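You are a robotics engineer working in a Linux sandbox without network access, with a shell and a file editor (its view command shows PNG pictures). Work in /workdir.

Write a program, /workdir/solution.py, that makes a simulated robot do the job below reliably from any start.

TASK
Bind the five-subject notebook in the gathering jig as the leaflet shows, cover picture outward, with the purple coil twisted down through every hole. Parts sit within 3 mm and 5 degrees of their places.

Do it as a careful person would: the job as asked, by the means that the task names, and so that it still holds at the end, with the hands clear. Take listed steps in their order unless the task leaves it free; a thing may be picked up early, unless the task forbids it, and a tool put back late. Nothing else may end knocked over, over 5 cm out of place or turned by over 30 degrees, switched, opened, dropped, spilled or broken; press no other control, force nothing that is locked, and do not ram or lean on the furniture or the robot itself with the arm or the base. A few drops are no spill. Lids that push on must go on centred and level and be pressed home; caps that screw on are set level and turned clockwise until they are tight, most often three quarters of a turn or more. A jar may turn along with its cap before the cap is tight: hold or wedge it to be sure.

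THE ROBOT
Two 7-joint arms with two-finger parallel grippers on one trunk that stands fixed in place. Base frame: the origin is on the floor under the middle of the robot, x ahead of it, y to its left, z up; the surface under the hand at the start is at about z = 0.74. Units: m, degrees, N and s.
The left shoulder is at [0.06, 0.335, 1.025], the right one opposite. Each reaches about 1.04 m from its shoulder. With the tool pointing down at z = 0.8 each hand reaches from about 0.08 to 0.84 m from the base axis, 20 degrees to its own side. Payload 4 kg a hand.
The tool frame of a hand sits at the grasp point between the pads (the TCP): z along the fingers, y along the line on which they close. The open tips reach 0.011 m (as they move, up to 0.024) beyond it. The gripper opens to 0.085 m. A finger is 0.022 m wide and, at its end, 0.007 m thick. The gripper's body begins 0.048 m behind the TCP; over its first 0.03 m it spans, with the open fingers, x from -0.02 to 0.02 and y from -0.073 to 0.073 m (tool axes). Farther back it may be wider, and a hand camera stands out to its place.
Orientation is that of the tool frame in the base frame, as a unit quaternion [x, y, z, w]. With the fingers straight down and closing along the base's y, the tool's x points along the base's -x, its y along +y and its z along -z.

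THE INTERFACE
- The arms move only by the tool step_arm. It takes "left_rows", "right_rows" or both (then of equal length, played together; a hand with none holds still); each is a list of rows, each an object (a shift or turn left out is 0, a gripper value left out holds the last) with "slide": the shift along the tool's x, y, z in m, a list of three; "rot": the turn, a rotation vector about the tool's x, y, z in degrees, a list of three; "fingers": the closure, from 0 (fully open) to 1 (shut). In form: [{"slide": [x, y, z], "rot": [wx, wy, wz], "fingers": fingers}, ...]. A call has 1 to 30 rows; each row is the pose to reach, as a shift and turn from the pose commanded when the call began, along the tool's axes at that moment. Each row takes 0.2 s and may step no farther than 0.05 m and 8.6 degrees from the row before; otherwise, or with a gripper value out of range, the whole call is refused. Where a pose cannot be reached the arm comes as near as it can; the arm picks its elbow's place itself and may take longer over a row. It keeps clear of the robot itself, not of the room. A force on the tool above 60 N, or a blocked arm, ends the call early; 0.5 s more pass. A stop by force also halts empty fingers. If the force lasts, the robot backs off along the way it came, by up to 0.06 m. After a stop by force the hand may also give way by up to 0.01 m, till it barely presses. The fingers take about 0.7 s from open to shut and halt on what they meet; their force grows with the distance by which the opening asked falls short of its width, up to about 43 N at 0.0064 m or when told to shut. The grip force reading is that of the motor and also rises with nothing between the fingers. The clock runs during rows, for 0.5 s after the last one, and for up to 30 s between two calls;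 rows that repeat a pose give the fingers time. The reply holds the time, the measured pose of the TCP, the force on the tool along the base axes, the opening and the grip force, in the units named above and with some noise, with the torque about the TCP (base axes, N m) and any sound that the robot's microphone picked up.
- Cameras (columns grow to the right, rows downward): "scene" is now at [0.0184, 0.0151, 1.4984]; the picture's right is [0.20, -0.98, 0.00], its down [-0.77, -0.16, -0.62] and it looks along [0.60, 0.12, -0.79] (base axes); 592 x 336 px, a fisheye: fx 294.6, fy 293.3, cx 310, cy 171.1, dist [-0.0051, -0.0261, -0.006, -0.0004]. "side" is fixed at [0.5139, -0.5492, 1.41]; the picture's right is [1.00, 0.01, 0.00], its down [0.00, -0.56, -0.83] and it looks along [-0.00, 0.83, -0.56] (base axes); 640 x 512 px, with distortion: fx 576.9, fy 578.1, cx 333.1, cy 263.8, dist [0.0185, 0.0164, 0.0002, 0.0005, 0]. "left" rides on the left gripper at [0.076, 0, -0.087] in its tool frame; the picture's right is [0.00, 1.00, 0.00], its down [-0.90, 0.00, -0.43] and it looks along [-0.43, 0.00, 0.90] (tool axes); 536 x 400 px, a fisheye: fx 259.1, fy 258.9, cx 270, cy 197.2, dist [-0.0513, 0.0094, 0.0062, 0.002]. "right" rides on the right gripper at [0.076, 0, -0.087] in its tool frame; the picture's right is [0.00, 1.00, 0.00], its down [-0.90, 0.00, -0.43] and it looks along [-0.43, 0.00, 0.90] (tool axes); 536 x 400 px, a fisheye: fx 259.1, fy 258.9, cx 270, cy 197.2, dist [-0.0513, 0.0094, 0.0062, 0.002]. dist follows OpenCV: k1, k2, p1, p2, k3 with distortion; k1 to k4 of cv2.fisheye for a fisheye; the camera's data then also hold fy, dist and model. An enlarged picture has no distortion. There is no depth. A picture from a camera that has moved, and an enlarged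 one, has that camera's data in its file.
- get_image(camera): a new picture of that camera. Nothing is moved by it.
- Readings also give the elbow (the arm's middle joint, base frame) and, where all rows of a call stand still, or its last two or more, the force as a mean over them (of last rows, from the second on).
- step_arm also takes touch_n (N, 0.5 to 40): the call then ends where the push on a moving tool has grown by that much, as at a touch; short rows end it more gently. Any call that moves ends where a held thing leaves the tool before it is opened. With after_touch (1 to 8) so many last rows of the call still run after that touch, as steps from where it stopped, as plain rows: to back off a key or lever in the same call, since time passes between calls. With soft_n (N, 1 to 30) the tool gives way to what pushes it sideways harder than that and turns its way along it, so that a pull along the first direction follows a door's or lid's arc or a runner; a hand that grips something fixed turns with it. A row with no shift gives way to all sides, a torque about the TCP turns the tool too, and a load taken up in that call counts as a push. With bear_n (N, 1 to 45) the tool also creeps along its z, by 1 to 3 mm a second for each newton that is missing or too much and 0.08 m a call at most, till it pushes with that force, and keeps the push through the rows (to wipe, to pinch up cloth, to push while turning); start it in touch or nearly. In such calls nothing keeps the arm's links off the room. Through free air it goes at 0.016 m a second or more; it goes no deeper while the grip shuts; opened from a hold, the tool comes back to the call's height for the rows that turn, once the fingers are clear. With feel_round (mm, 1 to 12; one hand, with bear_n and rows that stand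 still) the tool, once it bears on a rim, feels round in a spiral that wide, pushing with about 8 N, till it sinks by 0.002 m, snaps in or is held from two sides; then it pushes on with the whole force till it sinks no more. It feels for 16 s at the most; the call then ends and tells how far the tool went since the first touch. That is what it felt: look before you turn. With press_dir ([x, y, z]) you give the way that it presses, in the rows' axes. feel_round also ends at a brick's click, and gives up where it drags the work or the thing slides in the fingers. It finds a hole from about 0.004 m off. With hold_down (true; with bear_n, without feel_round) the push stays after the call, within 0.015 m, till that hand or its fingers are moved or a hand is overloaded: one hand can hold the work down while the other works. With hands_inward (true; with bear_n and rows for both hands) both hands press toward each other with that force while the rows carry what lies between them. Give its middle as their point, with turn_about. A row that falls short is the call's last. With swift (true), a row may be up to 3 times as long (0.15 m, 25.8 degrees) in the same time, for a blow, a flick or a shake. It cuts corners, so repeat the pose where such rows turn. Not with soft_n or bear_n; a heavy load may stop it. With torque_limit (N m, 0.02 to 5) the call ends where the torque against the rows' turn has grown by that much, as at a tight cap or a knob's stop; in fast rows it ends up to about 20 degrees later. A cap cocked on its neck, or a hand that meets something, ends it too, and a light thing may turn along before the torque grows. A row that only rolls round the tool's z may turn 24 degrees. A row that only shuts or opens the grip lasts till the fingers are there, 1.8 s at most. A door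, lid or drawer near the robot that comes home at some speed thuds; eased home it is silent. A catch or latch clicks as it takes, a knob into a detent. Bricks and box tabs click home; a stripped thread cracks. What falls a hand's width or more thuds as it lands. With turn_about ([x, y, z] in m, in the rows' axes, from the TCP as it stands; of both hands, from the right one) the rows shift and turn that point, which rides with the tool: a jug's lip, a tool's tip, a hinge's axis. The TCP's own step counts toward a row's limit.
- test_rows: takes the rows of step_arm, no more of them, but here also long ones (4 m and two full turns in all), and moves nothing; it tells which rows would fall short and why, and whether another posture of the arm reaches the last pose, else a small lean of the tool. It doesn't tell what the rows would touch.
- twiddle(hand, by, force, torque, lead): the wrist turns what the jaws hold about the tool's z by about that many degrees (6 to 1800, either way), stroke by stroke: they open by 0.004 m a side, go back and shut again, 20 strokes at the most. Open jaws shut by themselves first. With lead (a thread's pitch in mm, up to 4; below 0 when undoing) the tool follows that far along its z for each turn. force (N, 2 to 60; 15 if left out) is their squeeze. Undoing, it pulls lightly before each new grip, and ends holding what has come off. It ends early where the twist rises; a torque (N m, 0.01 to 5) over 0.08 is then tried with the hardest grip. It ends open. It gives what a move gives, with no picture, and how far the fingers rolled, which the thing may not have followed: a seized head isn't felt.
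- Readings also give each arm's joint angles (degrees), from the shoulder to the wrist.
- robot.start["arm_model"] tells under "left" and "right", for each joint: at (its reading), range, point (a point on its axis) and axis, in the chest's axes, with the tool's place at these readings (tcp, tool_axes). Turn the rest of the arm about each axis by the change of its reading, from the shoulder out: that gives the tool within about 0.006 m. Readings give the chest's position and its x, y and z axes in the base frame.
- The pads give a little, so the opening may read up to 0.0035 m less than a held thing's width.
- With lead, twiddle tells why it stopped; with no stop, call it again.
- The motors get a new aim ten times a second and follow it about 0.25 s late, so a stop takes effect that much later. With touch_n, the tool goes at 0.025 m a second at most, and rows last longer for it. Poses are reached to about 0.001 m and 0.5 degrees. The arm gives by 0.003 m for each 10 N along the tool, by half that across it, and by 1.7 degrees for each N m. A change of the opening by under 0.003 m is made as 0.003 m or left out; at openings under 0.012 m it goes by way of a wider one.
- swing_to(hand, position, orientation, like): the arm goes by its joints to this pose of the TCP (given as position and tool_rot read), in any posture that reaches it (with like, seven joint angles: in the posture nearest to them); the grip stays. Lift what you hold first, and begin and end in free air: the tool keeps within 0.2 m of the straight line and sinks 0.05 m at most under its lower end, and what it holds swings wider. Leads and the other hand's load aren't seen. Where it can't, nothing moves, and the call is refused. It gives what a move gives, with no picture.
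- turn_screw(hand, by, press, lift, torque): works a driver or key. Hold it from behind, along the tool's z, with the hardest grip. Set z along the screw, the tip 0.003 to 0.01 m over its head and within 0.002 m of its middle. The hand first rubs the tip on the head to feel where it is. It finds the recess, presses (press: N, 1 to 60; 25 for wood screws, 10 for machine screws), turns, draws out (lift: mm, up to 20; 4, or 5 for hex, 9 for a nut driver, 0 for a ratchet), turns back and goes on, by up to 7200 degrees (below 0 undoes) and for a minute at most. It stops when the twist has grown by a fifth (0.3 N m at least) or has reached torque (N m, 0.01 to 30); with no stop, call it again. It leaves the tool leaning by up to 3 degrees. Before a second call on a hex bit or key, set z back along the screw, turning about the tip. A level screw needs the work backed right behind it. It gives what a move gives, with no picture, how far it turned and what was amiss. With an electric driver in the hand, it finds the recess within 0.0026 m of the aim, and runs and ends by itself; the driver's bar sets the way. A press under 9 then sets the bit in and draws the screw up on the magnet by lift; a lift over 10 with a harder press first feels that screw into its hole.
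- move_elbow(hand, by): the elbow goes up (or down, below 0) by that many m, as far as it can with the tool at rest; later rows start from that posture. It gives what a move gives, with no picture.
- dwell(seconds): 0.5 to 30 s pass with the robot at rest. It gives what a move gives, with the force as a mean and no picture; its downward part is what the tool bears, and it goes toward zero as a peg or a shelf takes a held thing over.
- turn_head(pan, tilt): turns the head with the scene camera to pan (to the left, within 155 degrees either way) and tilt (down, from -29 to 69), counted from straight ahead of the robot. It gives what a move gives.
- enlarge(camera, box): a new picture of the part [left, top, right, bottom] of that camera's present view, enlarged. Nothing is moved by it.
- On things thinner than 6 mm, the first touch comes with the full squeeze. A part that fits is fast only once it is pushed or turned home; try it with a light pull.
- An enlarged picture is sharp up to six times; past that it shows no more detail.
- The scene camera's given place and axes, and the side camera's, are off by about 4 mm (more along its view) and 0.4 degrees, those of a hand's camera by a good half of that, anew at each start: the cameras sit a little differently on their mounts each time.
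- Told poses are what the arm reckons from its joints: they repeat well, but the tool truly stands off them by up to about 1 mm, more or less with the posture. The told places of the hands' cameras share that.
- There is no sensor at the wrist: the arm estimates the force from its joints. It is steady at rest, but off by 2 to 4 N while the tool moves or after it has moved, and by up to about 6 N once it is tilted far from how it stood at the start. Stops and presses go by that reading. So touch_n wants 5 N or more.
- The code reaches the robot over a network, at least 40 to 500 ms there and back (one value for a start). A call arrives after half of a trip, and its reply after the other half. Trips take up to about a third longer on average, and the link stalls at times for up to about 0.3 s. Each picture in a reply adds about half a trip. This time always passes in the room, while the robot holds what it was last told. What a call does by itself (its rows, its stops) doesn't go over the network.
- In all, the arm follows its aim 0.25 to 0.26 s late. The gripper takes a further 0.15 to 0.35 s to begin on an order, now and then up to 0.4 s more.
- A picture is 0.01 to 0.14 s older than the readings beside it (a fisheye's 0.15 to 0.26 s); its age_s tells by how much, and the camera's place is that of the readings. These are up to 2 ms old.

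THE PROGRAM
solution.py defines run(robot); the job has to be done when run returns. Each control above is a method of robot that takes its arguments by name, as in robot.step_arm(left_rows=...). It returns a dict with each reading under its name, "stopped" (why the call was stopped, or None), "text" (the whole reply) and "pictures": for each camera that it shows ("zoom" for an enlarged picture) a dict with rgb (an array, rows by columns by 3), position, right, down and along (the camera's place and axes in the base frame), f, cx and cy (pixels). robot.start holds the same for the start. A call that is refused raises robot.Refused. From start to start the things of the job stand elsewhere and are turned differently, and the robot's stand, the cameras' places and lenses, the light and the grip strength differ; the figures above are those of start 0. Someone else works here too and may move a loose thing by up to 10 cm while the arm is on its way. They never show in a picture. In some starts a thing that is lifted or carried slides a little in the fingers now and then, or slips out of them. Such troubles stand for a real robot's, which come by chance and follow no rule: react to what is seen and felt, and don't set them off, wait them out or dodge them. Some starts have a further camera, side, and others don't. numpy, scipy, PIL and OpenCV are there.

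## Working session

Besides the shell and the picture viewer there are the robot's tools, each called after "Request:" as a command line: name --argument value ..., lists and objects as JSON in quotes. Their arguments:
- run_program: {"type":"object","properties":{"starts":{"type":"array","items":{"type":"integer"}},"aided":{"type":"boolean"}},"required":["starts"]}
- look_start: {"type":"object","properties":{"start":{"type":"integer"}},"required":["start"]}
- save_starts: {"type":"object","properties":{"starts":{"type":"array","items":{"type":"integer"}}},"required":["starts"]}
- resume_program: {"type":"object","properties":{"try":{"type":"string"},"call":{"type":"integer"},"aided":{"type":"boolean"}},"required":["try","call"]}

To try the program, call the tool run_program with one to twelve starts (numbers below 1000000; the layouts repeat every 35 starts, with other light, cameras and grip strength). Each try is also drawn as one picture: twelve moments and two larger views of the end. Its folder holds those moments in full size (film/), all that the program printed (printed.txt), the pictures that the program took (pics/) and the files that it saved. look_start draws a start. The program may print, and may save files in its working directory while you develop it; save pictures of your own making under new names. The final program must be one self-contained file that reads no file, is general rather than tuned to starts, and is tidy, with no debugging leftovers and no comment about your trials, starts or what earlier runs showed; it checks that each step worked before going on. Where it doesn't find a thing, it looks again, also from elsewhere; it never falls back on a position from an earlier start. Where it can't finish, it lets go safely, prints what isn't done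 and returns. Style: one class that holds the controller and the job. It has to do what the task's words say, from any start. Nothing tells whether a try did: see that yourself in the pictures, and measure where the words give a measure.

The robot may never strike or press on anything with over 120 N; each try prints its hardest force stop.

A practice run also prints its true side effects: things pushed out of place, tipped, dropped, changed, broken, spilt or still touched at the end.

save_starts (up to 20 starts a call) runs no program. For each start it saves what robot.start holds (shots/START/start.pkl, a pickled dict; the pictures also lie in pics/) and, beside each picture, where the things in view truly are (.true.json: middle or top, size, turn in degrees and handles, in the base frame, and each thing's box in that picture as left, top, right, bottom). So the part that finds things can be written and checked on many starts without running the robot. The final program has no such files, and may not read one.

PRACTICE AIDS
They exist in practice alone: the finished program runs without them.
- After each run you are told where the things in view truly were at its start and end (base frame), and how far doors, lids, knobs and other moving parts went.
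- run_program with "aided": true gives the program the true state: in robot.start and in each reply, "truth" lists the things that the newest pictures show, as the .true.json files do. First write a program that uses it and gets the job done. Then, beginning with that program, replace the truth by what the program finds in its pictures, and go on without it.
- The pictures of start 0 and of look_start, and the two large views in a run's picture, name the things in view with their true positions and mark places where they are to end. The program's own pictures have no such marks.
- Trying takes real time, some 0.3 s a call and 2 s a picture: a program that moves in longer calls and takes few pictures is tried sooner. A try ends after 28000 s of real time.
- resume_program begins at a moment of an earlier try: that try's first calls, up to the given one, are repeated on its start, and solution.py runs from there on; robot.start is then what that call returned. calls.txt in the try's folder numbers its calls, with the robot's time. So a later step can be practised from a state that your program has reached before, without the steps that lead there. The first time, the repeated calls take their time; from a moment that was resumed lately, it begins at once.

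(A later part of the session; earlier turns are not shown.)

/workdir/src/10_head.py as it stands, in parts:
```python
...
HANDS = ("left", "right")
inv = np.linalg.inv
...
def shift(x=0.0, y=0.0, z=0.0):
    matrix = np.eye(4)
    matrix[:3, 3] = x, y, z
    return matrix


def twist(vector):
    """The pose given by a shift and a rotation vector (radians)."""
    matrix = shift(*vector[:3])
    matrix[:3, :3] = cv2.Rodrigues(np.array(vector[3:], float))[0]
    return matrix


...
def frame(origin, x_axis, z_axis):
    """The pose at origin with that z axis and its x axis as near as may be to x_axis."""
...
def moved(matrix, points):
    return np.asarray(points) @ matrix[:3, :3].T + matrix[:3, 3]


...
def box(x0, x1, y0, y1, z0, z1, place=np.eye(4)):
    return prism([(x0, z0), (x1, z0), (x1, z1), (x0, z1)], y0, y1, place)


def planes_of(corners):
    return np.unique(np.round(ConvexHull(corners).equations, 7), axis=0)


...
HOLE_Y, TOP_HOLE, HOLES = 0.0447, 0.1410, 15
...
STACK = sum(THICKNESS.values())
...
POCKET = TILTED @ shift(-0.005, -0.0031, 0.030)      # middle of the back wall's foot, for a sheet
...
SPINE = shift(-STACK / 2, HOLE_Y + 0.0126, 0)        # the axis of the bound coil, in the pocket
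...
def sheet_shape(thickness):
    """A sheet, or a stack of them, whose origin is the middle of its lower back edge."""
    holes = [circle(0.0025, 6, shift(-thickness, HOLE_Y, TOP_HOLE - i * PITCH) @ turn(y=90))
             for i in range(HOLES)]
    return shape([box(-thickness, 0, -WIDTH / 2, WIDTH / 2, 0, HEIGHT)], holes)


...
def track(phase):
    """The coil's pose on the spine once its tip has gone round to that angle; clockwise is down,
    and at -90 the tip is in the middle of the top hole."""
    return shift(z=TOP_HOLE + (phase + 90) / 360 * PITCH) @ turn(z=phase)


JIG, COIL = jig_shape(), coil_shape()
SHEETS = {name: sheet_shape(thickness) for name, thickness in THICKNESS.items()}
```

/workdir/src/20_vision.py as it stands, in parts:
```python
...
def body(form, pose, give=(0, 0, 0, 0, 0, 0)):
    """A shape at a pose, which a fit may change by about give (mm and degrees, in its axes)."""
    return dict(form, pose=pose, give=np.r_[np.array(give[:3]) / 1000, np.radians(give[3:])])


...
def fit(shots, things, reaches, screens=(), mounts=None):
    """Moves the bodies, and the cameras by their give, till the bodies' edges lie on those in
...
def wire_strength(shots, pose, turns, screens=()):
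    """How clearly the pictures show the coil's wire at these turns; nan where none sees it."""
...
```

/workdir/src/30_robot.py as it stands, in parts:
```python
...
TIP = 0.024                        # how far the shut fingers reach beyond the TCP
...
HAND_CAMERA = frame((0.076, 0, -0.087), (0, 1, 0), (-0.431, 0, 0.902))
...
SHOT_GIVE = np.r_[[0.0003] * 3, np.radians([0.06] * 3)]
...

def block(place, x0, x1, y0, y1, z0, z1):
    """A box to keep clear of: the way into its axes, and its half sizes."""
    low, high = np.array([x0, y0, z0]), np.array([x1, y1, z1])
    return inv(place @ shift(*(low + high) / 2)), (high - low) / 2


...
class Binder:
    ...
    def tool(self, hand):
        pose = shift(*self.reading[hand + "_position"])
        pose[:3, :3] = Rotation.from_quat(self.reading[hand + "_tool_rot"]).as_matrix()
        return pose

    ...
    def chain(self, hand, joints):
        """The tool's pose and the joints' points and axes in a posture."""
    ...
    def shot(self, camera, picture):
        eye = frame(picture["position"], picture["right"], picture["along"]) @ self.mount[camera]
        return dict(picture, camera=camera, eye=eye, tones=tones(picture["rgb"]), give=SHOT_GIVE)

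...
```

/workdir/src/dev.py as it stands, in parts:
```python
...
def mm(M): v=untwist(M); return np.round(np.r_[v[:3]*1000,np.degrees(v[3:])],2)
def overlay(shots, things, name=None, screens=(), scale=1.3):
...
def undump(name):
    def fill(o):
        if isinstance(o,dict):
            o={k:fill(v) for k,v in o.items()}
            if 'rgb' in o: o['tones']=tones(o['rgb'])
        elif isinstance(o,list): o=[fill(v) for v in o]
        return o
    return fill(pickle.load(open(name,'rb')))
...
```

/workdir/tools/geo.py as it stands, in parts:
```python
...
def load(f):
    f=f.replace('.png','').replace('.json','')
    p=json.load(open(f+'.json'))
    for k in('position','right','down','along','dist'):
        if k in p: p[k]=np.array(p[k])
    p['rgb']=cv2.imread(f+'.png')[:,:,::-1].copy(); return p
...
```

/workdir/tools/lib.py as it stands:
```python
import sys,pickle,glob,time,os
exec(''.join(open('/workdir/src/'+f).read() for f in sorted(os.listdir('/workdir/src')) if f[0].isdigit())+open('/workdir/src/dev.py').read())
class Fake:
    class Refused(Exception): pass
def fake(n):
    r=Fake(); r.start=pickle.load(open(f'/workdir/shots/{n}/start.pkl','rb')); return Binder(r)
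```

View /workdir/v/a.png

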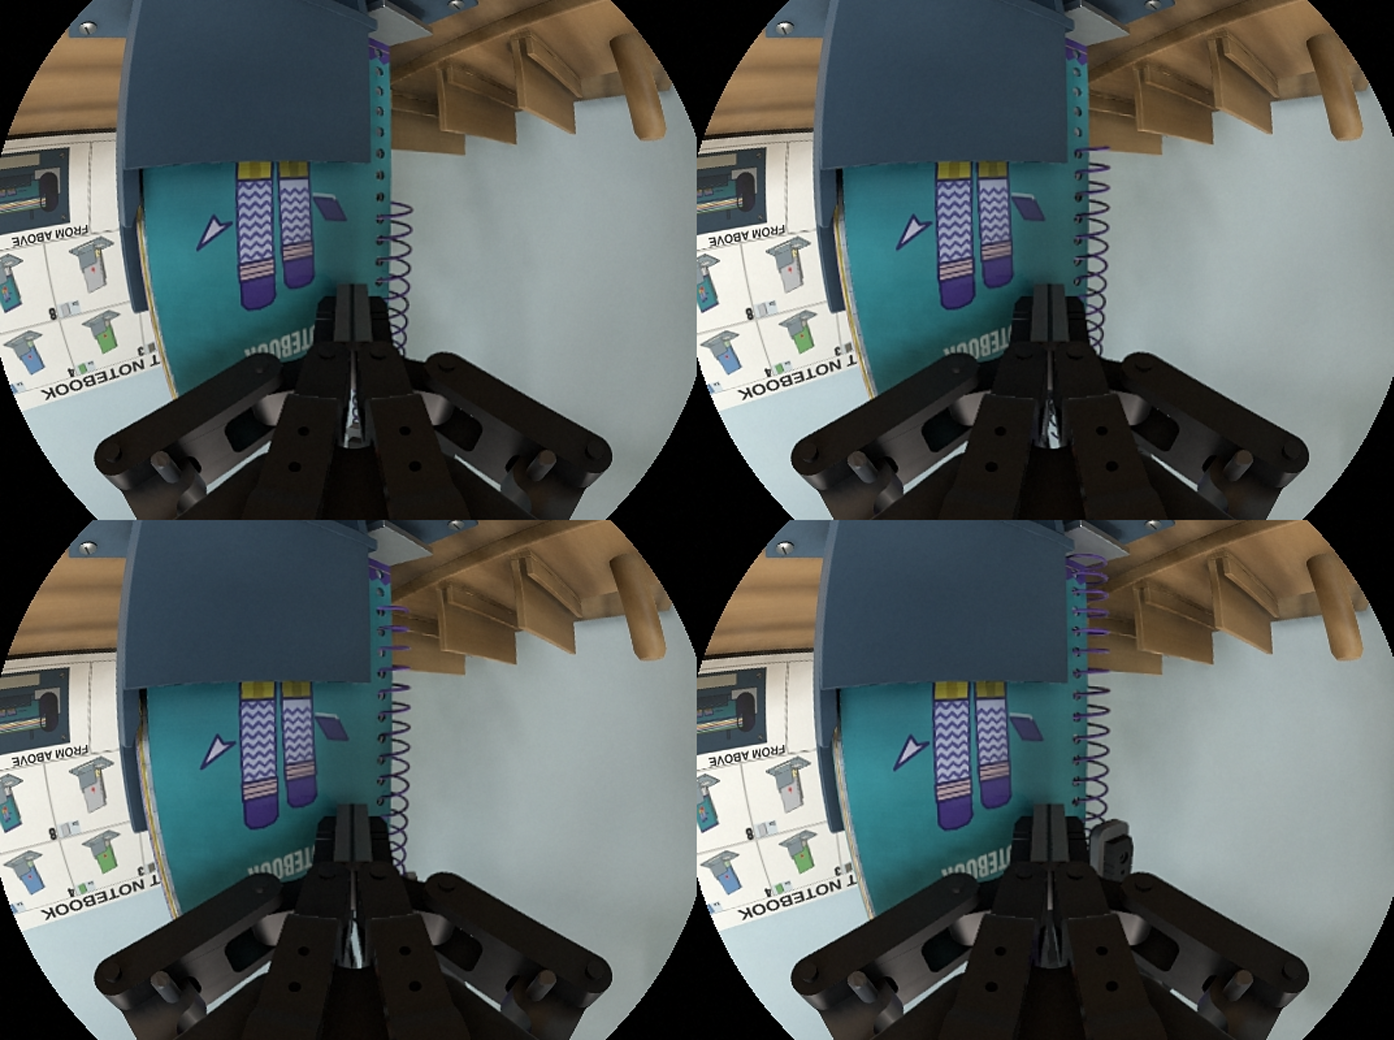

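```bash
cd /workdir; python3 - <<'E'
s=open('src/30_robot.py').read()
s=s.replace('''def block(place''','''def hand_screen(pose, opening):
    """The fingers and the palm, as a body that hides things from the hand's own camera."""
    half = opening / 2
    parts = [box(-0.037, 0.037, -0.04, 0.04, -0.1, -0.052)]
    for side in (1, -1):
        parts += [box(-0.012, 0.012, side * half, side * (half + 0.008), -0.014, TIP),
                  box(-0.014, 0.014, side * half, side * (half + 0.019), -0.02, 0.008),
                  box(-0.02, 0.02, side * half * 0.6, side * (half + 0.04), -0.07, -0.014)]
    return {"pose": pose, "solids": [planes_of(part) for part in parts]}


def block(place''')
open('src/30_robot.py','w').write(s)
E
cat >> src/dev.py <<'E'
def load_shot(b,f):
    import json; d=json.load(open(f[:-4]+'.json')); d['rgb']=np.ascontiguousarray(cv2.imread(f)[:,:,::-1]); cam=f.split('_')[-1][:-4]
    return b.shot(cam if cam!='zoom' else d.get('camera',b.zcam),d)
E
cat > tools/g4.py <<'E'
exec(open('/workdir/tools/lib.py').read()); b=fake(6)
b.mount['right']=twist(np.r_[np.array([-.74,1.6,-1.29])/1000,np.radians([-.05,.12,.22])])
d=undump('runs/022_start6/d.pkl'); seen=d['seen']; f=sorted(glob.glob('runs/022_start6/pics/*right.png'))
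L=[l.split() for l in open('runs/022_start6/printed.txt') if ' az ' in l]
a=-1486;az=-130;ims=[];COVER_PLACE=shift(.0018-STACK); pocket=seen@inv(SPINE); out=[]
for i,(fn,l) in enumerate(zip(f,L)):
    z=int(l[2]); 
    if z<az and not(z==-240): a-=az-z
    az=z
    if i<31: continue
    sh=dict(load_shot(b,fn),give=SHOT_GIVE/10)
    screens=[body(sheet_shape(STACK-.0025),pocket),body(JIG,pocket@inv(POCKET)),hand_screen(sh['eye']@inv(HAND_CAMERA),0)]
    cover=body(SHEETS['cover'],pocket@COVER_PLACE,(1,2,1,.5,.5,.5)); coil=body(COIL,seen@track(a),(2,2,2,1.5,1.5,.05))
    fit([sh],[cover,coil],(3,3,2,1.2,.8,.6),screens)
    turns=np.arange(-2,2,.01); w=wire_strength([sh],coil['pose'],turns,screens+[cover]); out.append((a,w))
    sc=np.cumsum(np.nan_to_num(.1-w)); corner=(0,HOLE_Y,TOP_HOLE); drag=moved(inv(pocket)@cover['pose'],corner)-moved(COVER_PLACE,corner)
    M=shift(z=(max(0,track(a)[2,3])+TOP_HOLE)/2)
    if i%6==1 or i>143: print(i,a,az,mm(inv(M)@inv(seen)@coil['pose']@inv(track(a))@M)[:5].round(1),'%.2f'%coil['support'],(drag*1000).round(1),'%.2f'%cover['support'],'best %d deficit %.2f'%(360*turns[sc.argmax()],sc.max()-sc[200]))
    if i in(62,149): ims.append(overlay([sh],[cover,coil],screens=screens,scale=2.6)[:800,400:1000])
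cv2.imwrite('v/a.png',np.concatenate(ims+[cv2.resize(np.uint8(np.dstack([np.where(np.isnan(W:=np.array([w for a,w in out])),c,np.clip(W*600+40,0,255)) for c in(120,0,0)])),(500,800),interpolation=0)],1))
E
python3 tools/g4.py
```

```text
31 -2686 -190 [ 0.8 -0.6  0.2  0.2  0.3] 0.94 [0.5 0.4 0. ] 0.99 best 32 deficit 0.80
37 -2866 -250 [ 0.7  0.6 -0.3 -0.   1.7] 0.78 [0.3 0.9 0. ] 0.98 best 115 deficit 1.06
43 -3046 -190 [ 1.3 -0.8  0.7  0.   0. ] 0.98 [ 0.7  0.6 -0. ] 0.96 best 32 deficit 0.67
49 -3226 -250 [ 0.7  0.7 -0.6 -0.1  2.3] 0.85 [-0.7 -0.6  0.3] 0.89 best 104 deficit 2.37
55 -3406 -190 [ 1.8 -1.2  1.3  0.4  0. ] 0.89 [ 0.7  1.  -0. ] 0.93 best 25 deficit 0.80
61 -3586 -250 [ 0.6  0.3 -0.7 -0.1  2. ] 0.89 [-1.1 -0.9  0.3] 0.89 best 82 deficit 1.70
67 -3766 -190 [ 2.  -0.9  1.   0.3 -0.1] 0.85 [0.7 1.2 0. ] 0.96 best 244 deficit 0.82
73 -3946 -250 [ 2.  -0.7 -0.6 -0.2  1. ] 0.93 [0.4 1.3 0.1] 0.92 best -143 deficit 0.00
79 -4126 -190 [ 1.9 -0.9  1.   0.3 -0. ] 0.88 [-1.8 -0.8  0.7] 0.84 best 21 deficit 0.65
85 -4306 -190 [ 2.4 -0.8  1.3  0.2  0.1] 0.84 [-0.9 -0.6  0.3] 0.89 best 162 deficit 0.24
91 -4486 -250 [ 2.4 -1.  -0.6 -0.2  0.6] 0.88 [0.8 1.5 0. ] 0.95 best 32 deficit 0.98
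97 -4666 -190 [ 2.7 -1.2  1.1  0.2  0. ] 0.83 [-1.4 -0.8  0.3] 0.89 best 158 deficit 2.52
103 -4846 -250 [ 2.2 -0.5 -0.5 -0.4  1.2] 0.88 [0.6 1.5 0. ] 0.95 best 241 deficit 1.59
109 -5026 -190 [ 2.2 -0.4  0.6 -0.   0. ] 0.77 [-2.4 -0.5  0.5] 0.91 best 165 deficit 2.69
115 -5206 -250 [ 3.5 -0.4 -0.3 -0.4  0.4] 0.88 [0.5 1.8 0. ] 0.96 best 248 deficit 1.05
121 -5386 -190 [ 3.6 -0.5  1.   0.1  0.4] 0.80 [-1.9  0.2  0.8] 0.86 best 439 deficit 2.24
127 -5506 -240 [-0.6 -0.4 -0.4  0.  -0.2] 0.93 [-0.1  0.9  0.2] 0.99 best -10 deficit 0.00
133 -5626 -240 [-0.9 -0.6 -0.6 -0.2 -0.4] 0.92 [-0.1  0.7  0.1] 0.97 best 100 deficit 2.31
139 -5746 -240 [-0.1 -0.6 -0.4 -0.1 -0.5] 0.86 [0.2 0.5 0. ] 0.98 best 172 deficit 3.14
144 -5866 -300 [ 1.8 -0.9 -0.4 -0.   0. ] 0.90 [0.3 0.5 0.1] 0.93 best -327 deficit 0.00
145 -5866 -240 [-0.6 -0.8 -0.6 -0.  -0.3] 0.93 [ 0.1  0.3 -0.1] 0.96 best 183 deficit 0.52
146 -5926 -300 [ 1.8 -0.6  1.2  0.3 -0.3] 0.92 [ 0.7  1.  -0. ] 0.90 best -273 deficit 0.00
147 -5926 -300 [ 2.8 -0.  -0.3 -0.1  0.1] 0.92 [ 0.7  1.  -0.3] 0.94 best -269 deficit 0.00
148 -5926 -240 [-0.9 -0.3 -0.4  0.1  0. ] 0.89 [-0.5  0.5  0.2] 0.97 best -255 deficit 0.00
149 -5949 -263 [ 0.8  0.1  0.9  0.1 -0.2] 0.95 [ 0.4  0.7 -0.1] 0.95 best -244 deficit 0.00
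150 -5949 -263 [ 1.7 -0.  -0.5 -0.6  0.2] 0.95 [0.4 0.7 0. ] 0.96 best -241 deficit 0.00
```

View /workdir/v/a.png

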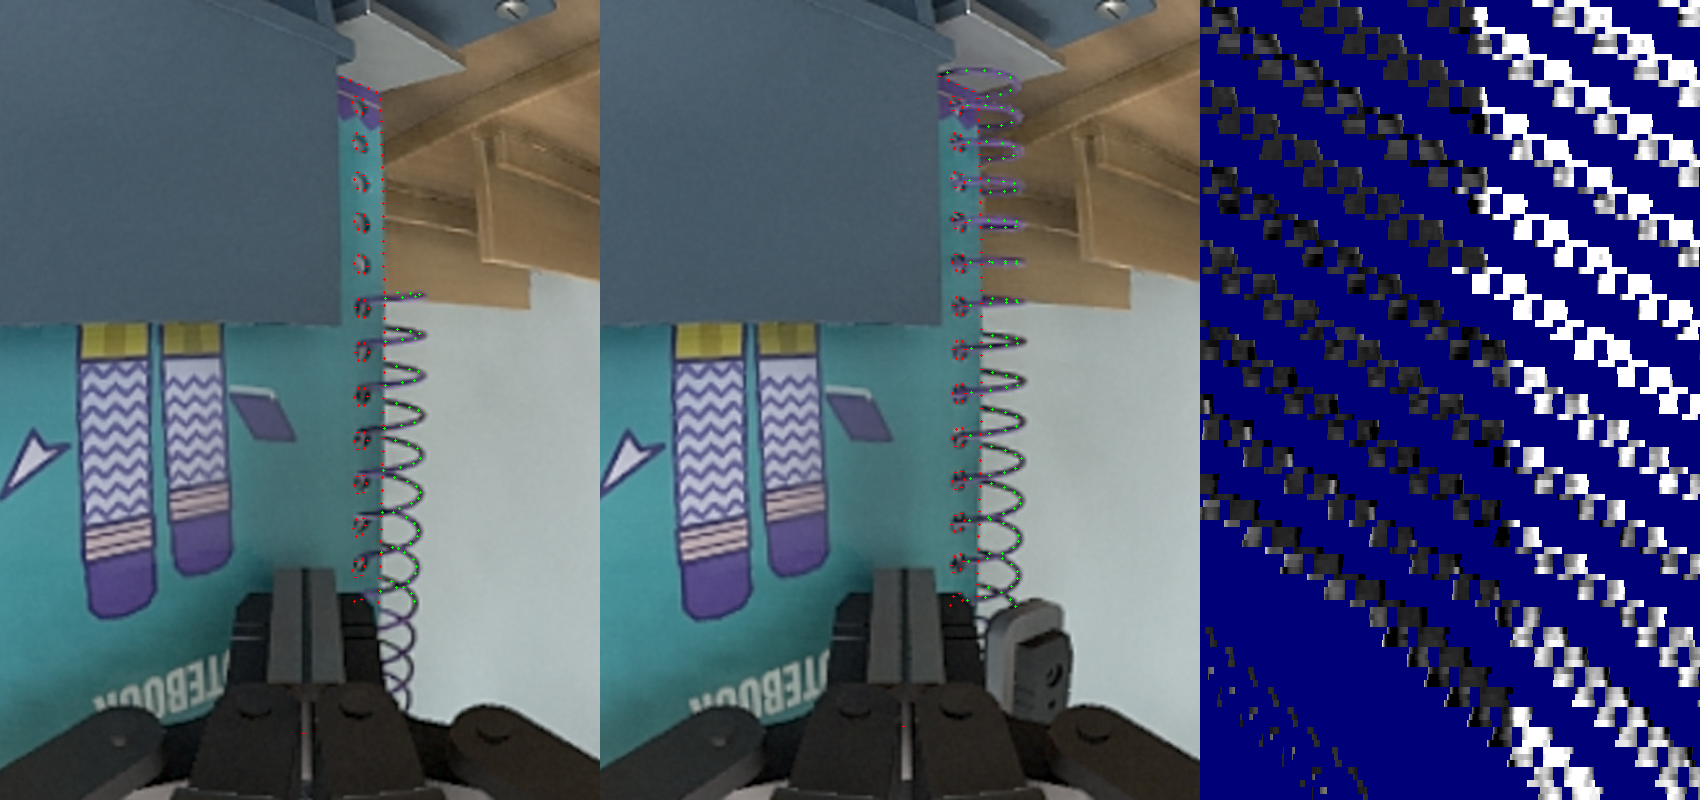

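```bash
cd /workdir; python3 - <<'E'
exec(open('/workdir/tools/lib.py').read())
d=undump('runs/022_start6/d.pkl')
for k,v in d['drifts'].items(): M=shift(z=.1); print(k,mm(inv(M)@twist(v)@M))
E
grep -v regrip runs/022_start6/printed.txt | sed 's/  */ /g; s/\[ /[/g; s/coil //; s/cover.*lag/lag/; s/az //' | sed -n '96,128p'
```

```text
 -4404 -190 [2.9 -0.6 0.8 0. -0.4] 0.52 lag 0 (-57)
 -4464 -250 [2.2 -1.4 1.1 0.2 -0.2] 0.55 lag 0 (3)
 -4464 -250 [3. -0.9 -0.4 -0.7 0.5] 0.55 lag 0 (10)
 -4464 -130 [2.4 -0.3 -0.5 -1.1 0.1] 0.57 lag 0 (14)
 -4524 -190 [2.8 -1.2 1.2 0.2 -0.5] 0.53 lag 0 (14)
 -4569 -250 [2.4 -0.3 0.3 0.3 -0.1] 0.58 lag 14 (28)
 -4569 -250 [3. -0.8 -0.3 -0.4 0.3] 0.60 lag 0 (14)
 -4569 -130 [2.3 -0.3 -0.6 -0.8 -0.1] 0.56 lag 0 (10)
 -4629 -190 [2.2 -0.3 0.6 0.5 -0.3] 0.60 lag 0 (32)
 -4689 -250 [2.5 -0.6 0.8 0. -0.4] 0.62 lag 0 (93)
 -4689 -250 [2.2 -0.5 -0.5 -0.4 1.1] 0.60 lag 0 (86)
 -4689 -130 [2.1 -0.4 -0.5 -0.8 0.3] 0.63 lag 0 (90)
 -4749 -190 [2.4 -0.6 1.1 0.4 -0.4] 0.58 lag 0 (158)
 -4809 -250 [2.9 -0.6 0.6 0.1 -0.1] 0.64 lag 0 (216)
 -4809 -250 [3.5 -0.9 -0.3 -0.4 0.1] 0.56 lag 0 (219)
 -4809 -130 [3.1 -0.4 -0.4 -0.9 -0.2] 0.63 lag 0 (219)
 -4869 -190 [2.4 -0.4 0.7 0.2 -0.6] 0.60 lag 0 (7)
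 -4926 -250 [3.1 -1.2 0.2 -0.1 -0.5] 0.63 lag 3 (14)
 -4926 -250 [4.6 -0.9 -0.1 -0.4 -0.1] 0.66 lag 0 (10)
 -4926 -130 [3.1 -0.1 -0.3 -0.7 -0.2] 0.66 lag 0 (10)
 -4986 -190 [3.2 -0.5 0.7 0.3 -0.3] 0.62 lag 0 (28)
 -5046 -250 [2.7 -0.8 0.2 -0.2 -0.4] 0.70 lag 0 (-133)
 -5046 -250 [3.8 -0.5 -0.2 -0.5 -0.2] 0.64 lag 0 (93)
 -5046 -130 [2.5 -0.4 -0.5 -0.7 0.2] 0.71 lag 0 (-125)
 -5106 -190 [2.9 -0.6 0.8 0.4 -0.2] 0.70 lag 0 (-75)
 -5166 -250 [3.6 -0.2 0.4 -0. -0.4] 0.73 lag 0 (212)
 -5166 -250 [3.9 0.1 -0.2 -0.2 0.4] 0.74 lag 0 (208)
 -5166 -130 [3. 0.5 -0.3 -0.6 0. ] 0.72 lag 0 (-10)
 -5222 -190 [3.8 -0.4 1.1 0.4 -0.4] 0.73 lag 3 (273)
 -5282 -250 [2.8 -0.7 0.6 -0.2 -0.8] 0.76 lag 0 (7)
 -5282 -250 [4.2 -0.4 -0. -0.7 -0.4] 0.75 lag 0 (7)
 -5282 -240 [1.4 -1.2 0.1 -0.2 -0.8] 0.64 lag 0 (7)
 -5342 -300 [1. -0.4 0.8 0.4 -0.4] 0.78 lag 0 (21)
```

```bash
cd /workdir; cat tools/t4.py; grep -n -i -A16 'def tamp\|# tamp' tools/run1.py | head -40; python3 - <<'E'
exec(open('/workdir/tools/lib.py').read())
for n in(0,1,5,7,12,16):
    s=fake(n).reading; print(n,s['head pan, tilt'],s['left_position'],s['right_position'],s['chest position'],s['chest axes'][0],list(s['pictures']),s['pictures']['scene']['rgb'].shape,s['pictures']['scene'].get('model'),s['pictures']['scene']['f'],s['pictures']['left']['rgb'].shape,s['pictures']['left'].get('model'),s['pictures']['left']['f'], mm(inv(fake(n).tool('left')@HAND_CAMERA)@frame(s['pictures']['left']['position'],s['pictures']['left']['right'],s['pictures']['left']['along'])))
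b=fake(0)
for h in HANDS:
  for j7 in(90,-90): P=b.chain(h,np.radians([0,-5,0,128,0,57,j7])); print(h,j7,P[0][:3,3],P[0][:3,0],P[0][:3,2],P[1][3])
E
```

```text
from t3 import *
import pickle
xs=np.load('jigfit.npy'); SH=dict(zip(K,xs[22:])); segs0,so0=jig(SH)
def feat(rgb):
    f=np.log(cv2.GaussianBlur(rgb,(0,0),0.7).astype(np.float32)+8); return np.stack([f[...,2]-f[...,0],f[...,1]-f[...,0],f.mean(2)],-1)
g=np.array([(a,b,.006) for a in np.arange(-.05,.051,.01) for b in np.arange(-.08,.081,.01)])
lab=np.array([(-.043,b,.006) for b in np.arange(-.04,.04,.008)])
pad=np.array([(a,b,.019) for a in(-.018,-.008) for b in(.045,.055,.065)])
g=g[~((g[:,0]<-.03)&(abs(g[:,1])<.055))&~((g[:,1]>.03)&(g[:,0]<.015)&(g[:,0]>-.035))]
wall=np.array([(-.005,b,u) for b in(-.05,-.02,.02) for u in(.07,.1,.125)])@Ry(.1745).T
ring=np.array([(-.063,b,0) for b in np.arange(-.08,.081,.02)]+[(a,s*.097,0) for a in(-.05,-.03,-.01) for s in(-1,1)])
out=[];ims=[]
for s in range(20):
    st=pickle.load(open(f'../shots/{s}/start.pkl','rb'))
    pics=[st['pictures'][k] for k in('left','scene','side') if k in st['pictures']]
    X_,Y_,A=np.meshgrid(np.arange(.45,.78,.006),np.arange(.03,.36,.006),np.radians(np.arange(-32,33,4)),indexing='ij'); X_,Y_,A=X_.ravel(),Y_.ravel(),A.ravel()
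    tot=0
    for p in pics:
        F=feat(p['rgb']); H,W=F.shape[:2]
        def val(P):
            Q=np.stack([X_[:,None]+np.cos(A)[:,None]*P[:,0]-np.sin(A)[:,None]*P[:,1],Y_[:,None]+np.sin(A)[:,None]*P[:,0]+np.cos(A)[:,None]*P[:,1],.74+P[:,2]+0*A[:,None]],-1)
            uv=np.round(project(p,Q)).astype(int); return F[uv[...,1].clip(0,H-1),uv[...,0].clip(0,W-1)]
        bl=lambda v:((v[...,0]>.2)&(v[...,2]<4.7)&(v[...,1]<v[...,0])).mean(1)
        vg=val(np.r_[g[::2],wall]); vl=val(lab)
        tot=tot+bl(vg)-0.6*bl(val(ring))+0.5*np.clip(vl[...,2].mean(1)-vg[...,2].mean(1),0,1)*(abs(vl[...,0])<.25).mean(1)
    i=tot.argmax()
    def model(x): R=Rz(x[3]); return segs0@R.T+x[:3],[V@R.T+x[:3] for V in so0]
    x0=np.r_[X_[i],Y_[i],.7409,A[i],np.zeros(18)]; sig=np.r_[.02,.02,1e-5,.3,[.002]*3,[.004]*3,[.004]*3,[.007]*3,[.004]*3,[.007]*3]
    x=fit(model,x0,sig,pics,[4,10,16],[9,6,4,3,3],ds=.005)
    th={t['name']+str(t['size']):t for k in('scene','left','right','side') for t in json.load(open(f'../shots/{s}/pics/000_{k}.true.json'))['things']} if 'side' in st['pictures'] else {}
    print(s,np.round(x[:2],3),round(np.degrees(x[3]),1),round(tot[i],2),'side' in st['pictures'] and st['pictures']['side']['position'],[t['centre'] for n,t in th.items() if 'leaf' in n]); out.append(x[:4])
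    q=adj(pics[-1],x[16:22]); im=draw(q,*model(x),2); u,v=(project(q,x[:3]+[0,0,.05])*2).astype(int); ims.append(im[max(0,v-140):v+140,max(0,u-140):u+140])
np.save('jigs.npy',out); mont(ims,7,'../v/a.png',labels=[str(i) for i in range(20)])
0 [11.5, 51.9] [0.4128, 0.203, 1.0979] [0.4502, -0.092, 1.0468] [0.0001, -0.0001, 1.0248] [1.0, -0.0002, 0.0] ['scene', 'right', 'left', 'side'] (336, 592, 3) fisheye 294.6 (400, 536, 3) fisheye 259.1 [-0.6   0.39 -0.81 -0.02  0.03  0.02]
1 [16.3, 45.8] [0.3769, 0.2633, 1.1367] [0.455, -0.0663, 1.117] [0.0, 0.0001, 1.0249] [1.0, -0.0002, 0.0] ['scene', 'right', 'left', 'side'] (336, 592, 3) fisheye 294.6 (400, 536, 3) fisheye 259.1 [-0.28  0.66 -0.46  0.01 -0.04 -0.05]
5 [33.1, 67.6] [0.4497, 0.4368, 1.0968] [0.3682, -0.0771, 1.1311] [-0.0001, 0.0001, 1.0248] [1.0, 0.0, 0.0] ['scene', 'right', 'left', 'side'] (336, 592, 3) fisheye 294.6 (400, 536, 3) fisheye 259.1 [-0.35  0.17 -0.53 -0.01  0.01  0.07]
7 [-7.4, 58.0] [0.4431, 0.3142, 1.0985] [0.4531, -0.0796, 1.0532] [0.0001, -0.0, 1.0247] [1.0, -0.0002, 0.0] ['scene', 'right', 'left', 'side'] (336, 592, 3) fisheye 294.6 (400, 536, 3) fisheye 259.1 [ 0.27  0.8  -0.34  0.06  0.12 -0.03]
12 [21.9, 27.1] [0.4147, 0.1988, 1.0753] [0.4329, -0.1555, 1.0539] [0.0002, -0.0001, 1.0247] [1.0, 0.0, 0.0] ['scene', 'right', 'left', 'side'] (336, 592, 3) fisheye 294.6 (400, 536, 3) fisheye 259.1 [-0.2   0.17 -0.87  0.13 -0.01  0.03]
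16 [13.3, 41.8] [0.4107, 0.3564, 1.0988] [0.375, -0.0326, 1.1364] [0.0001, -0.0003, 1.0247] [1.0, -0.0002, 0.0] ['scene', 'right', 'left', 'side'] (336, 592, 3) fisheye 294.6 (400, 536, 3) fisheye 259.1 [ 0.1  -0.63 -0.3  -0.01  0.05  0.07]
left 90 [0.2871 0.3286 0.9633] [-0. -1. -0.] [-0.0001  0.     -1.    ] [0.0235 0.3352 1.444 ]
left -90 [0.287  0.3285 0.9633] [0. 1. 0.] [-0.0001  0.     -1.    ] [0.0235 0.3352 1.444 ]
right 90 [ 0.2871 -0.3287  0.9632] [0.0001 1.     0.    ] [-0.0001  0.     -1.    ] [ 0.0234 -0.3355  1.4439]
right -90 [ 0.2871 -0.3288  0.9632] [-0.0001 -1.     -0.    ] [-0.0001  0.     -1.    ] [ 0.0234 -0.3355  1.4439]
```

```bash
cd /workdir; python3 - <<'E'
exec(open('/workdir/tools/lib.py').read())
import json
J=np.load('tools/jigs.npy')
for n in range(20):
    th={}
    for f in glob.glob(f'shots/{n}/pics/*.true.json'):
        for t in json.load(open(f))['things']: th[tuple(t['centre'])]=t
    L=[(np.round(np.array(t['centre'][:2])-J[n,:2],3).tolist(),t['centre'][2],t['yaw'],t['size'],t.get('tilt')) for t in th.values() if 'leaf' in t['name']]
    print(n,L,'side' in fake(n).reading['pictures'])
print([t for t in th.values() if 'rack' in t['name']])
E
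```

```text
0 [] True
1 [] True
2 [] True
3 [] True
4 [] True
5 [] True
6 [] True
7 [] True
8 [] True
9 [] True
10 [] True
11 [] True
12 [] True
13 [] True
14 [] True
15 [] True
16 [] True
17 [] True
18 [] True
19 [] True
[{'name': 'collating rack', 'centre': [0.65, 0.374, 0.78], 'size': [0.12, 0.25, 0.08], 'yaw': -85.0, 'tilt': 0, 'foot_top_z': [0.74, 0.82], 'box': [289, 156, 358, 282]}, {'name': 'collating rack', 'centre': [0.647, -0.054, 0.77], 'size': [0.12, 0.25, 0.06], 'yaw': -75.0, 'tilt': 0, 'foot_top_z': [0.74, 0.8], 'box': [81, 154, 157, 260]}, {'name': 'drying rack', 'centre': [0.591, -0.31, 0.747], 'size': [0.24, 0.25, 0.014], 'yaw': -90.0, 'tilt': 0, 'foot_top_z': [0.74, 0.754], 'box': [10, 140, 84, 240]}]
```

```bash
cd /workdir; ls; ls src tools; cat mk.sh; wc -l src/*.py; cat src/10_head.py
```

```text
mk.sh
pics
runs
shots
solution.py
src
start0
tools
v
src:
10_head.py
20_vision.py
30_robot.py
60_thread.py
dev.py
x1.py
x10.py
x11.py
x12.py
x2.py
x3.py
x4.py
x5.py
x6.py
x7.py
x8.py
x9.py

tools:
exp1.py
fit.py
g1.py
g2.py
g3.py
g4.py
geo.py
jigfit.npy
jigs.npy
kin.py
lib.py
ml6.npy
mont.py
run1.py
t1.py
t10.py
t2.py
t3.py
t4.py
t5.py
t6.py
t7.py
t8.py
t9.py
xlib.py
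#!/bin/bash
cd /workdir/src; cat 10_head.py 20_vision.py 30_robot.py "$@" > ../solution.py; date
  194 src/10_head.py
  155 src/20_vision.py
  226 src/30_robot.py
   99 src/60_thread.py
   61 src/dev.py
   18 src/x1.py
   18 src/x10.py
   38 src/x11.py
   13 src/x12.py
   26 src/x2.py
   28 src/x3.py
   12 src/x4.py
   26 src/x5.py
   10 src/x6.py
   24 src/x7.py
   12 src/x8.py
   22 src/x9.py
  982 total
"""Gathers the five-subject notebook in its jig and twists the coil down through the holes.

Poses are 4 x 4 matrices in the base frame; lengths are in metres, angles in degrees. The frames
of the jig, the racks and the sheets have x toward their back, y to their left and z up.
"""
import itertools

import cv2
import numpy as np
from scipy.spatial import ConvexHull
from scipy.spatial.transform import Rotation

HANDS = ("left", "right")
inv = np.linalg.inv


# ---------------------------------------------------------------- geometry

def shift(x=0.0, y=0.0, z=0.0):
    matrix = np.eye(4)
    matrix[:3, 3] = x, y, z
    return matrix


def twist(vector):
    """The pose given by a shift and a rotation vector (radians)."""
    matrix = shift(*vector[:3])
    matrix[:3, :3] = cv2.Rodrigues(np.array(vector[3:], float))[0]
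    return matrix


def untwist(matrix):
    return np.r_[matrix[:3, 3], Rotation.from_matrix(matrix[:3, :3]).as_rotvec()]


def turn(x=0.0, y=0.0, z=0.0):
    return twist(np.radians([0, 0, 0, x, y, z]))


def frame(origin, x_axis, z_axis):
    """The pose at origin with that z axis and its x axis as near as may be to x_axis."""
    z = np.array(z_axis, float) / np.linalg.norm(z_axis)
    y = np.cross(z, x_axis)
    y /= np.linalg.norm(y)
    matrix = shift(*origin)
    matrix[:3, :3] = np.stack([np.cross(y, z), y, z], 1)
    return matrix


def moved(matrix, points):
    return np.asarray(points) @ matrix[:3, :3].T + matrix[:3, 3]


def apart(a, b):
    """The distance and the angle between two poses."""
    gap = untwist(inv(a) @ b)
    return np.linalg.norm(gap[:3]), np.degrees(np.linalg.norm(gap[3:]))


def between(start, goals, step, angle):
    """Poses from start through all goals, at most that step and that angle apart."""
    poses = []
    for goal in goals:
        distance, turned = apart(start, goal)
        count = int(max(distance / step, turned / angle)) + 1
        gap = untwist(inv(start) @ goal)
        poses += [start @ twist(gap * (i + 1) / count) for i in range(count)]
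        start = goal
    return poses


def prism(profile, y0, y1, place=np.eye(4)):
    """The corners of a convex (x, z) profile drawn out along y."""
    return moved(place, [(x, y, z) for y in (y0, y1) for x, z in profile])


def box(x0, x1, y0, y1, z0, z1, place=np.eye(4)):
    return prism([(x0, z0), (x1, z0), (x1, z1), (x0, z1)], y0, y1, place)


def planes_of(corners):
    return np.unique(np.round(ConvexHull(corners).equations, 7), axis=0)


def circle(radius, count, place):
    angles = np.linspace(0, 2 * np.pi, count + 1)
    return moved(place, np.stack([np.cos(angles), np.sin(angles), 0 * angles], 1) * radius)


def shape(prisms, markings=(), spacing=0.003):
    """Points along the edges of some prisms and along marked lines, with their tangents, the
    normals of the two faces that meet at each, and the prisms as solids."""
    points, tangents, faces, solids = [], [], [], []

    def sample(a, b, normals):
        length = np.linalg.norm(b - a)
        count = max(1, int(length / spacing))
        points.extend(a + (b - a) * (i + 0.5) / count for i in range(count))
        tangents.extend([(b - a) / length] * count)
        faces.extend([normals] * count)

    for corners in prisms:
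        planes = planes_of(corners)
        solids.append(planes)
        n = len(corners) // 2
        for i in range(n):
            j = (i + 1) % n
            for a, b in corners[[(i, j), (n + i, n + j), (i, n + i)], :]:
                nearest = np.argsort(np.abs(planes @ np.r_[(a + b) / 2, 1]))
                sample(a, b, planes[nearest[:2], :3])
    for line in markings:
        for a, b in zip(line, line[1:]):
            sample(a, b, np.zeros((2, 3)))
    return {"points": np.array(points), "tangents": np.array(tangents), "faces": np.array(faces),
            "solids": solids, "wire": False}


def blocked(points, eye, solids):
    """Which points have one of the solids between them and the eye."""
    hidden = np.zeros(len(points), bool)
    for planes in solids:
        depth = points @ planes[:, :3].T + planes[:, 3] + 0.0003
        slope = (eye - points) @ planes[:, :3].T
        reach = -depth / np.where(slope == 0, 1e-12, slope)
        enters = np.where(slope < 0, reach, 0).max(1).clip(0)
        leaves = np.where(slope >= 0, reach, 1).min(1).clip(None, 1)
        hidden |= enters < leaves
    return hidden


# ---------------------------------------------------------------- the things of the job

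LEAN = 10.0                        # the pocket of the jig and the slots of the racks lean back
WIDTH, HEIGHT = 0.105, 0.148       # of every sheet
HOLE_Y, TOP_HOLE, HOLES = 0.0447, 0.1410, 15
PITCH, COIL_RADIUS, TURNS = 0.00967, 0.01395, 17.5
COIL_LENGTH = PITCH * TURNS
THICKNESS = {"back board": 0.0018, "green": 0.0024, "blue": 0.0024, "pink": 0.0024,
             "yellow": 0.0024, "white": 0.0024, "cover": 0.0018}
ORDER = tuple(THICKNESS)           # as the leaflet shows them, from the back to the front
STACK = sum(THICKNESS.values())

TILTED = turn(y=LEAN)
POCKET = TILTED @ shift(-0.005, -0.0031, 0.030)      # middle of the back wall's foot, for a sheet
POCKET_DEPTH, FRONT_WALL, PAD = 0.0173, 0.0593, -0.013
SPINE = shift(-STACK / 2, HOLE_Y + 0.0126, 0)        # the axis of the bound coil, in the pocket


def jig_shape():
    fence = [(-0.06, 0.03), (-0.0556, 0.03), (-0.0556, 0.0995), (-0.0584, 0.1044), (-0.06, 0.1044)]
    front = [(-0.0284, 0.03), (-0.0223, 0.03), (-0.0223, 0.0809), (-0.0263, 0.0893),
             (-0.0284, 0.0893)]
    prisms = [box(-0.0547, 0.0547, -0.087, 0.087, 0, 0.006),
              box(-0.005, 0.0007, -0.06, 0.0277, 0.03, 0.1339, TILTED),
              prism(front, -0.06, 0.0277, TILTED),
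              box(-0.0284, 0.0007, -0.06, 0.0338, 0.0242, 0.03, TILTED),
              prism(fence, 0.005, 0.0224, TILTED @ turn(z=90)),
              box(-0.0317, 0.0057, 0.0342, 0.0738, 0.014, 0.017, TILTED)]
    label = np.array([(-0.0508, -0.0473), (-0.0347, -0.0473), (-0.0347, 0.0426),
                      (-0.0508, 0.0426), (-0.0508, -0.0473)])
    screws = [circle(0.0046, 8, shift(x, y, 0.0065))
              for x in (-0.045, 0.045) for y in (-0.0777, 0.0777)]
    return shape(prisms, [np.c_[label, [0.0063] * 5]] + screws)


def sheet_shape(thickness):
    """A sheet, or a stack of them, whose origin is the middle of its lower back edge."""
    holes = [circle(0.0025, 6, shift(-thickness, HOLE_Y, TOP_HOLE - i * PITCH) @ turn(y=90))
             for i in range(HOLES)]
    return shape([box(-thickness, 0, -WIDTH / 2, WIDTH / 2, 0, HEIGHT)], holes)


def helix(turns):
    """Points and tangents of the coil's wire; its lower tip lies on the x axis."""
    angle = 2 * np.pi * np.asarray(turns, float)
    cos, sin = COIL_RADIUS * np.cos(angle), COIL_RADIUS * np.sin(angle)
    tangents = np.stack([-sin, cos, 0 * angle + PITCH / (2 * np.pi)], 1)
    return (np.stack([cos, sin, PITCH * angle / (2 * np.pi)], 1),
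            tangents / np.linalg.norm(tangents, axis=1, keepdims=True))


def coil_shape():
    points, tangents = helix(np.arange(0.05, TURNS, 0.05))
    return {"points": points, "tangents": tangents, "solids": [], "wire": True}


def track(phase):
    """The coil's pose on the spine once its tip has gone round to that angle; clockwise is down,
    and at -90 the tip is in the middle of the top hole."""
    return shift(z=TOP_HOLE + (phase + 90) / 360 * PITCH) @ turn(z=phase)


JIG, COIL = jig_shape(), coil_shape()
SHEETS = {name: sheet_shape(thickness) for name, thickness in THICKNESS.items()}
```

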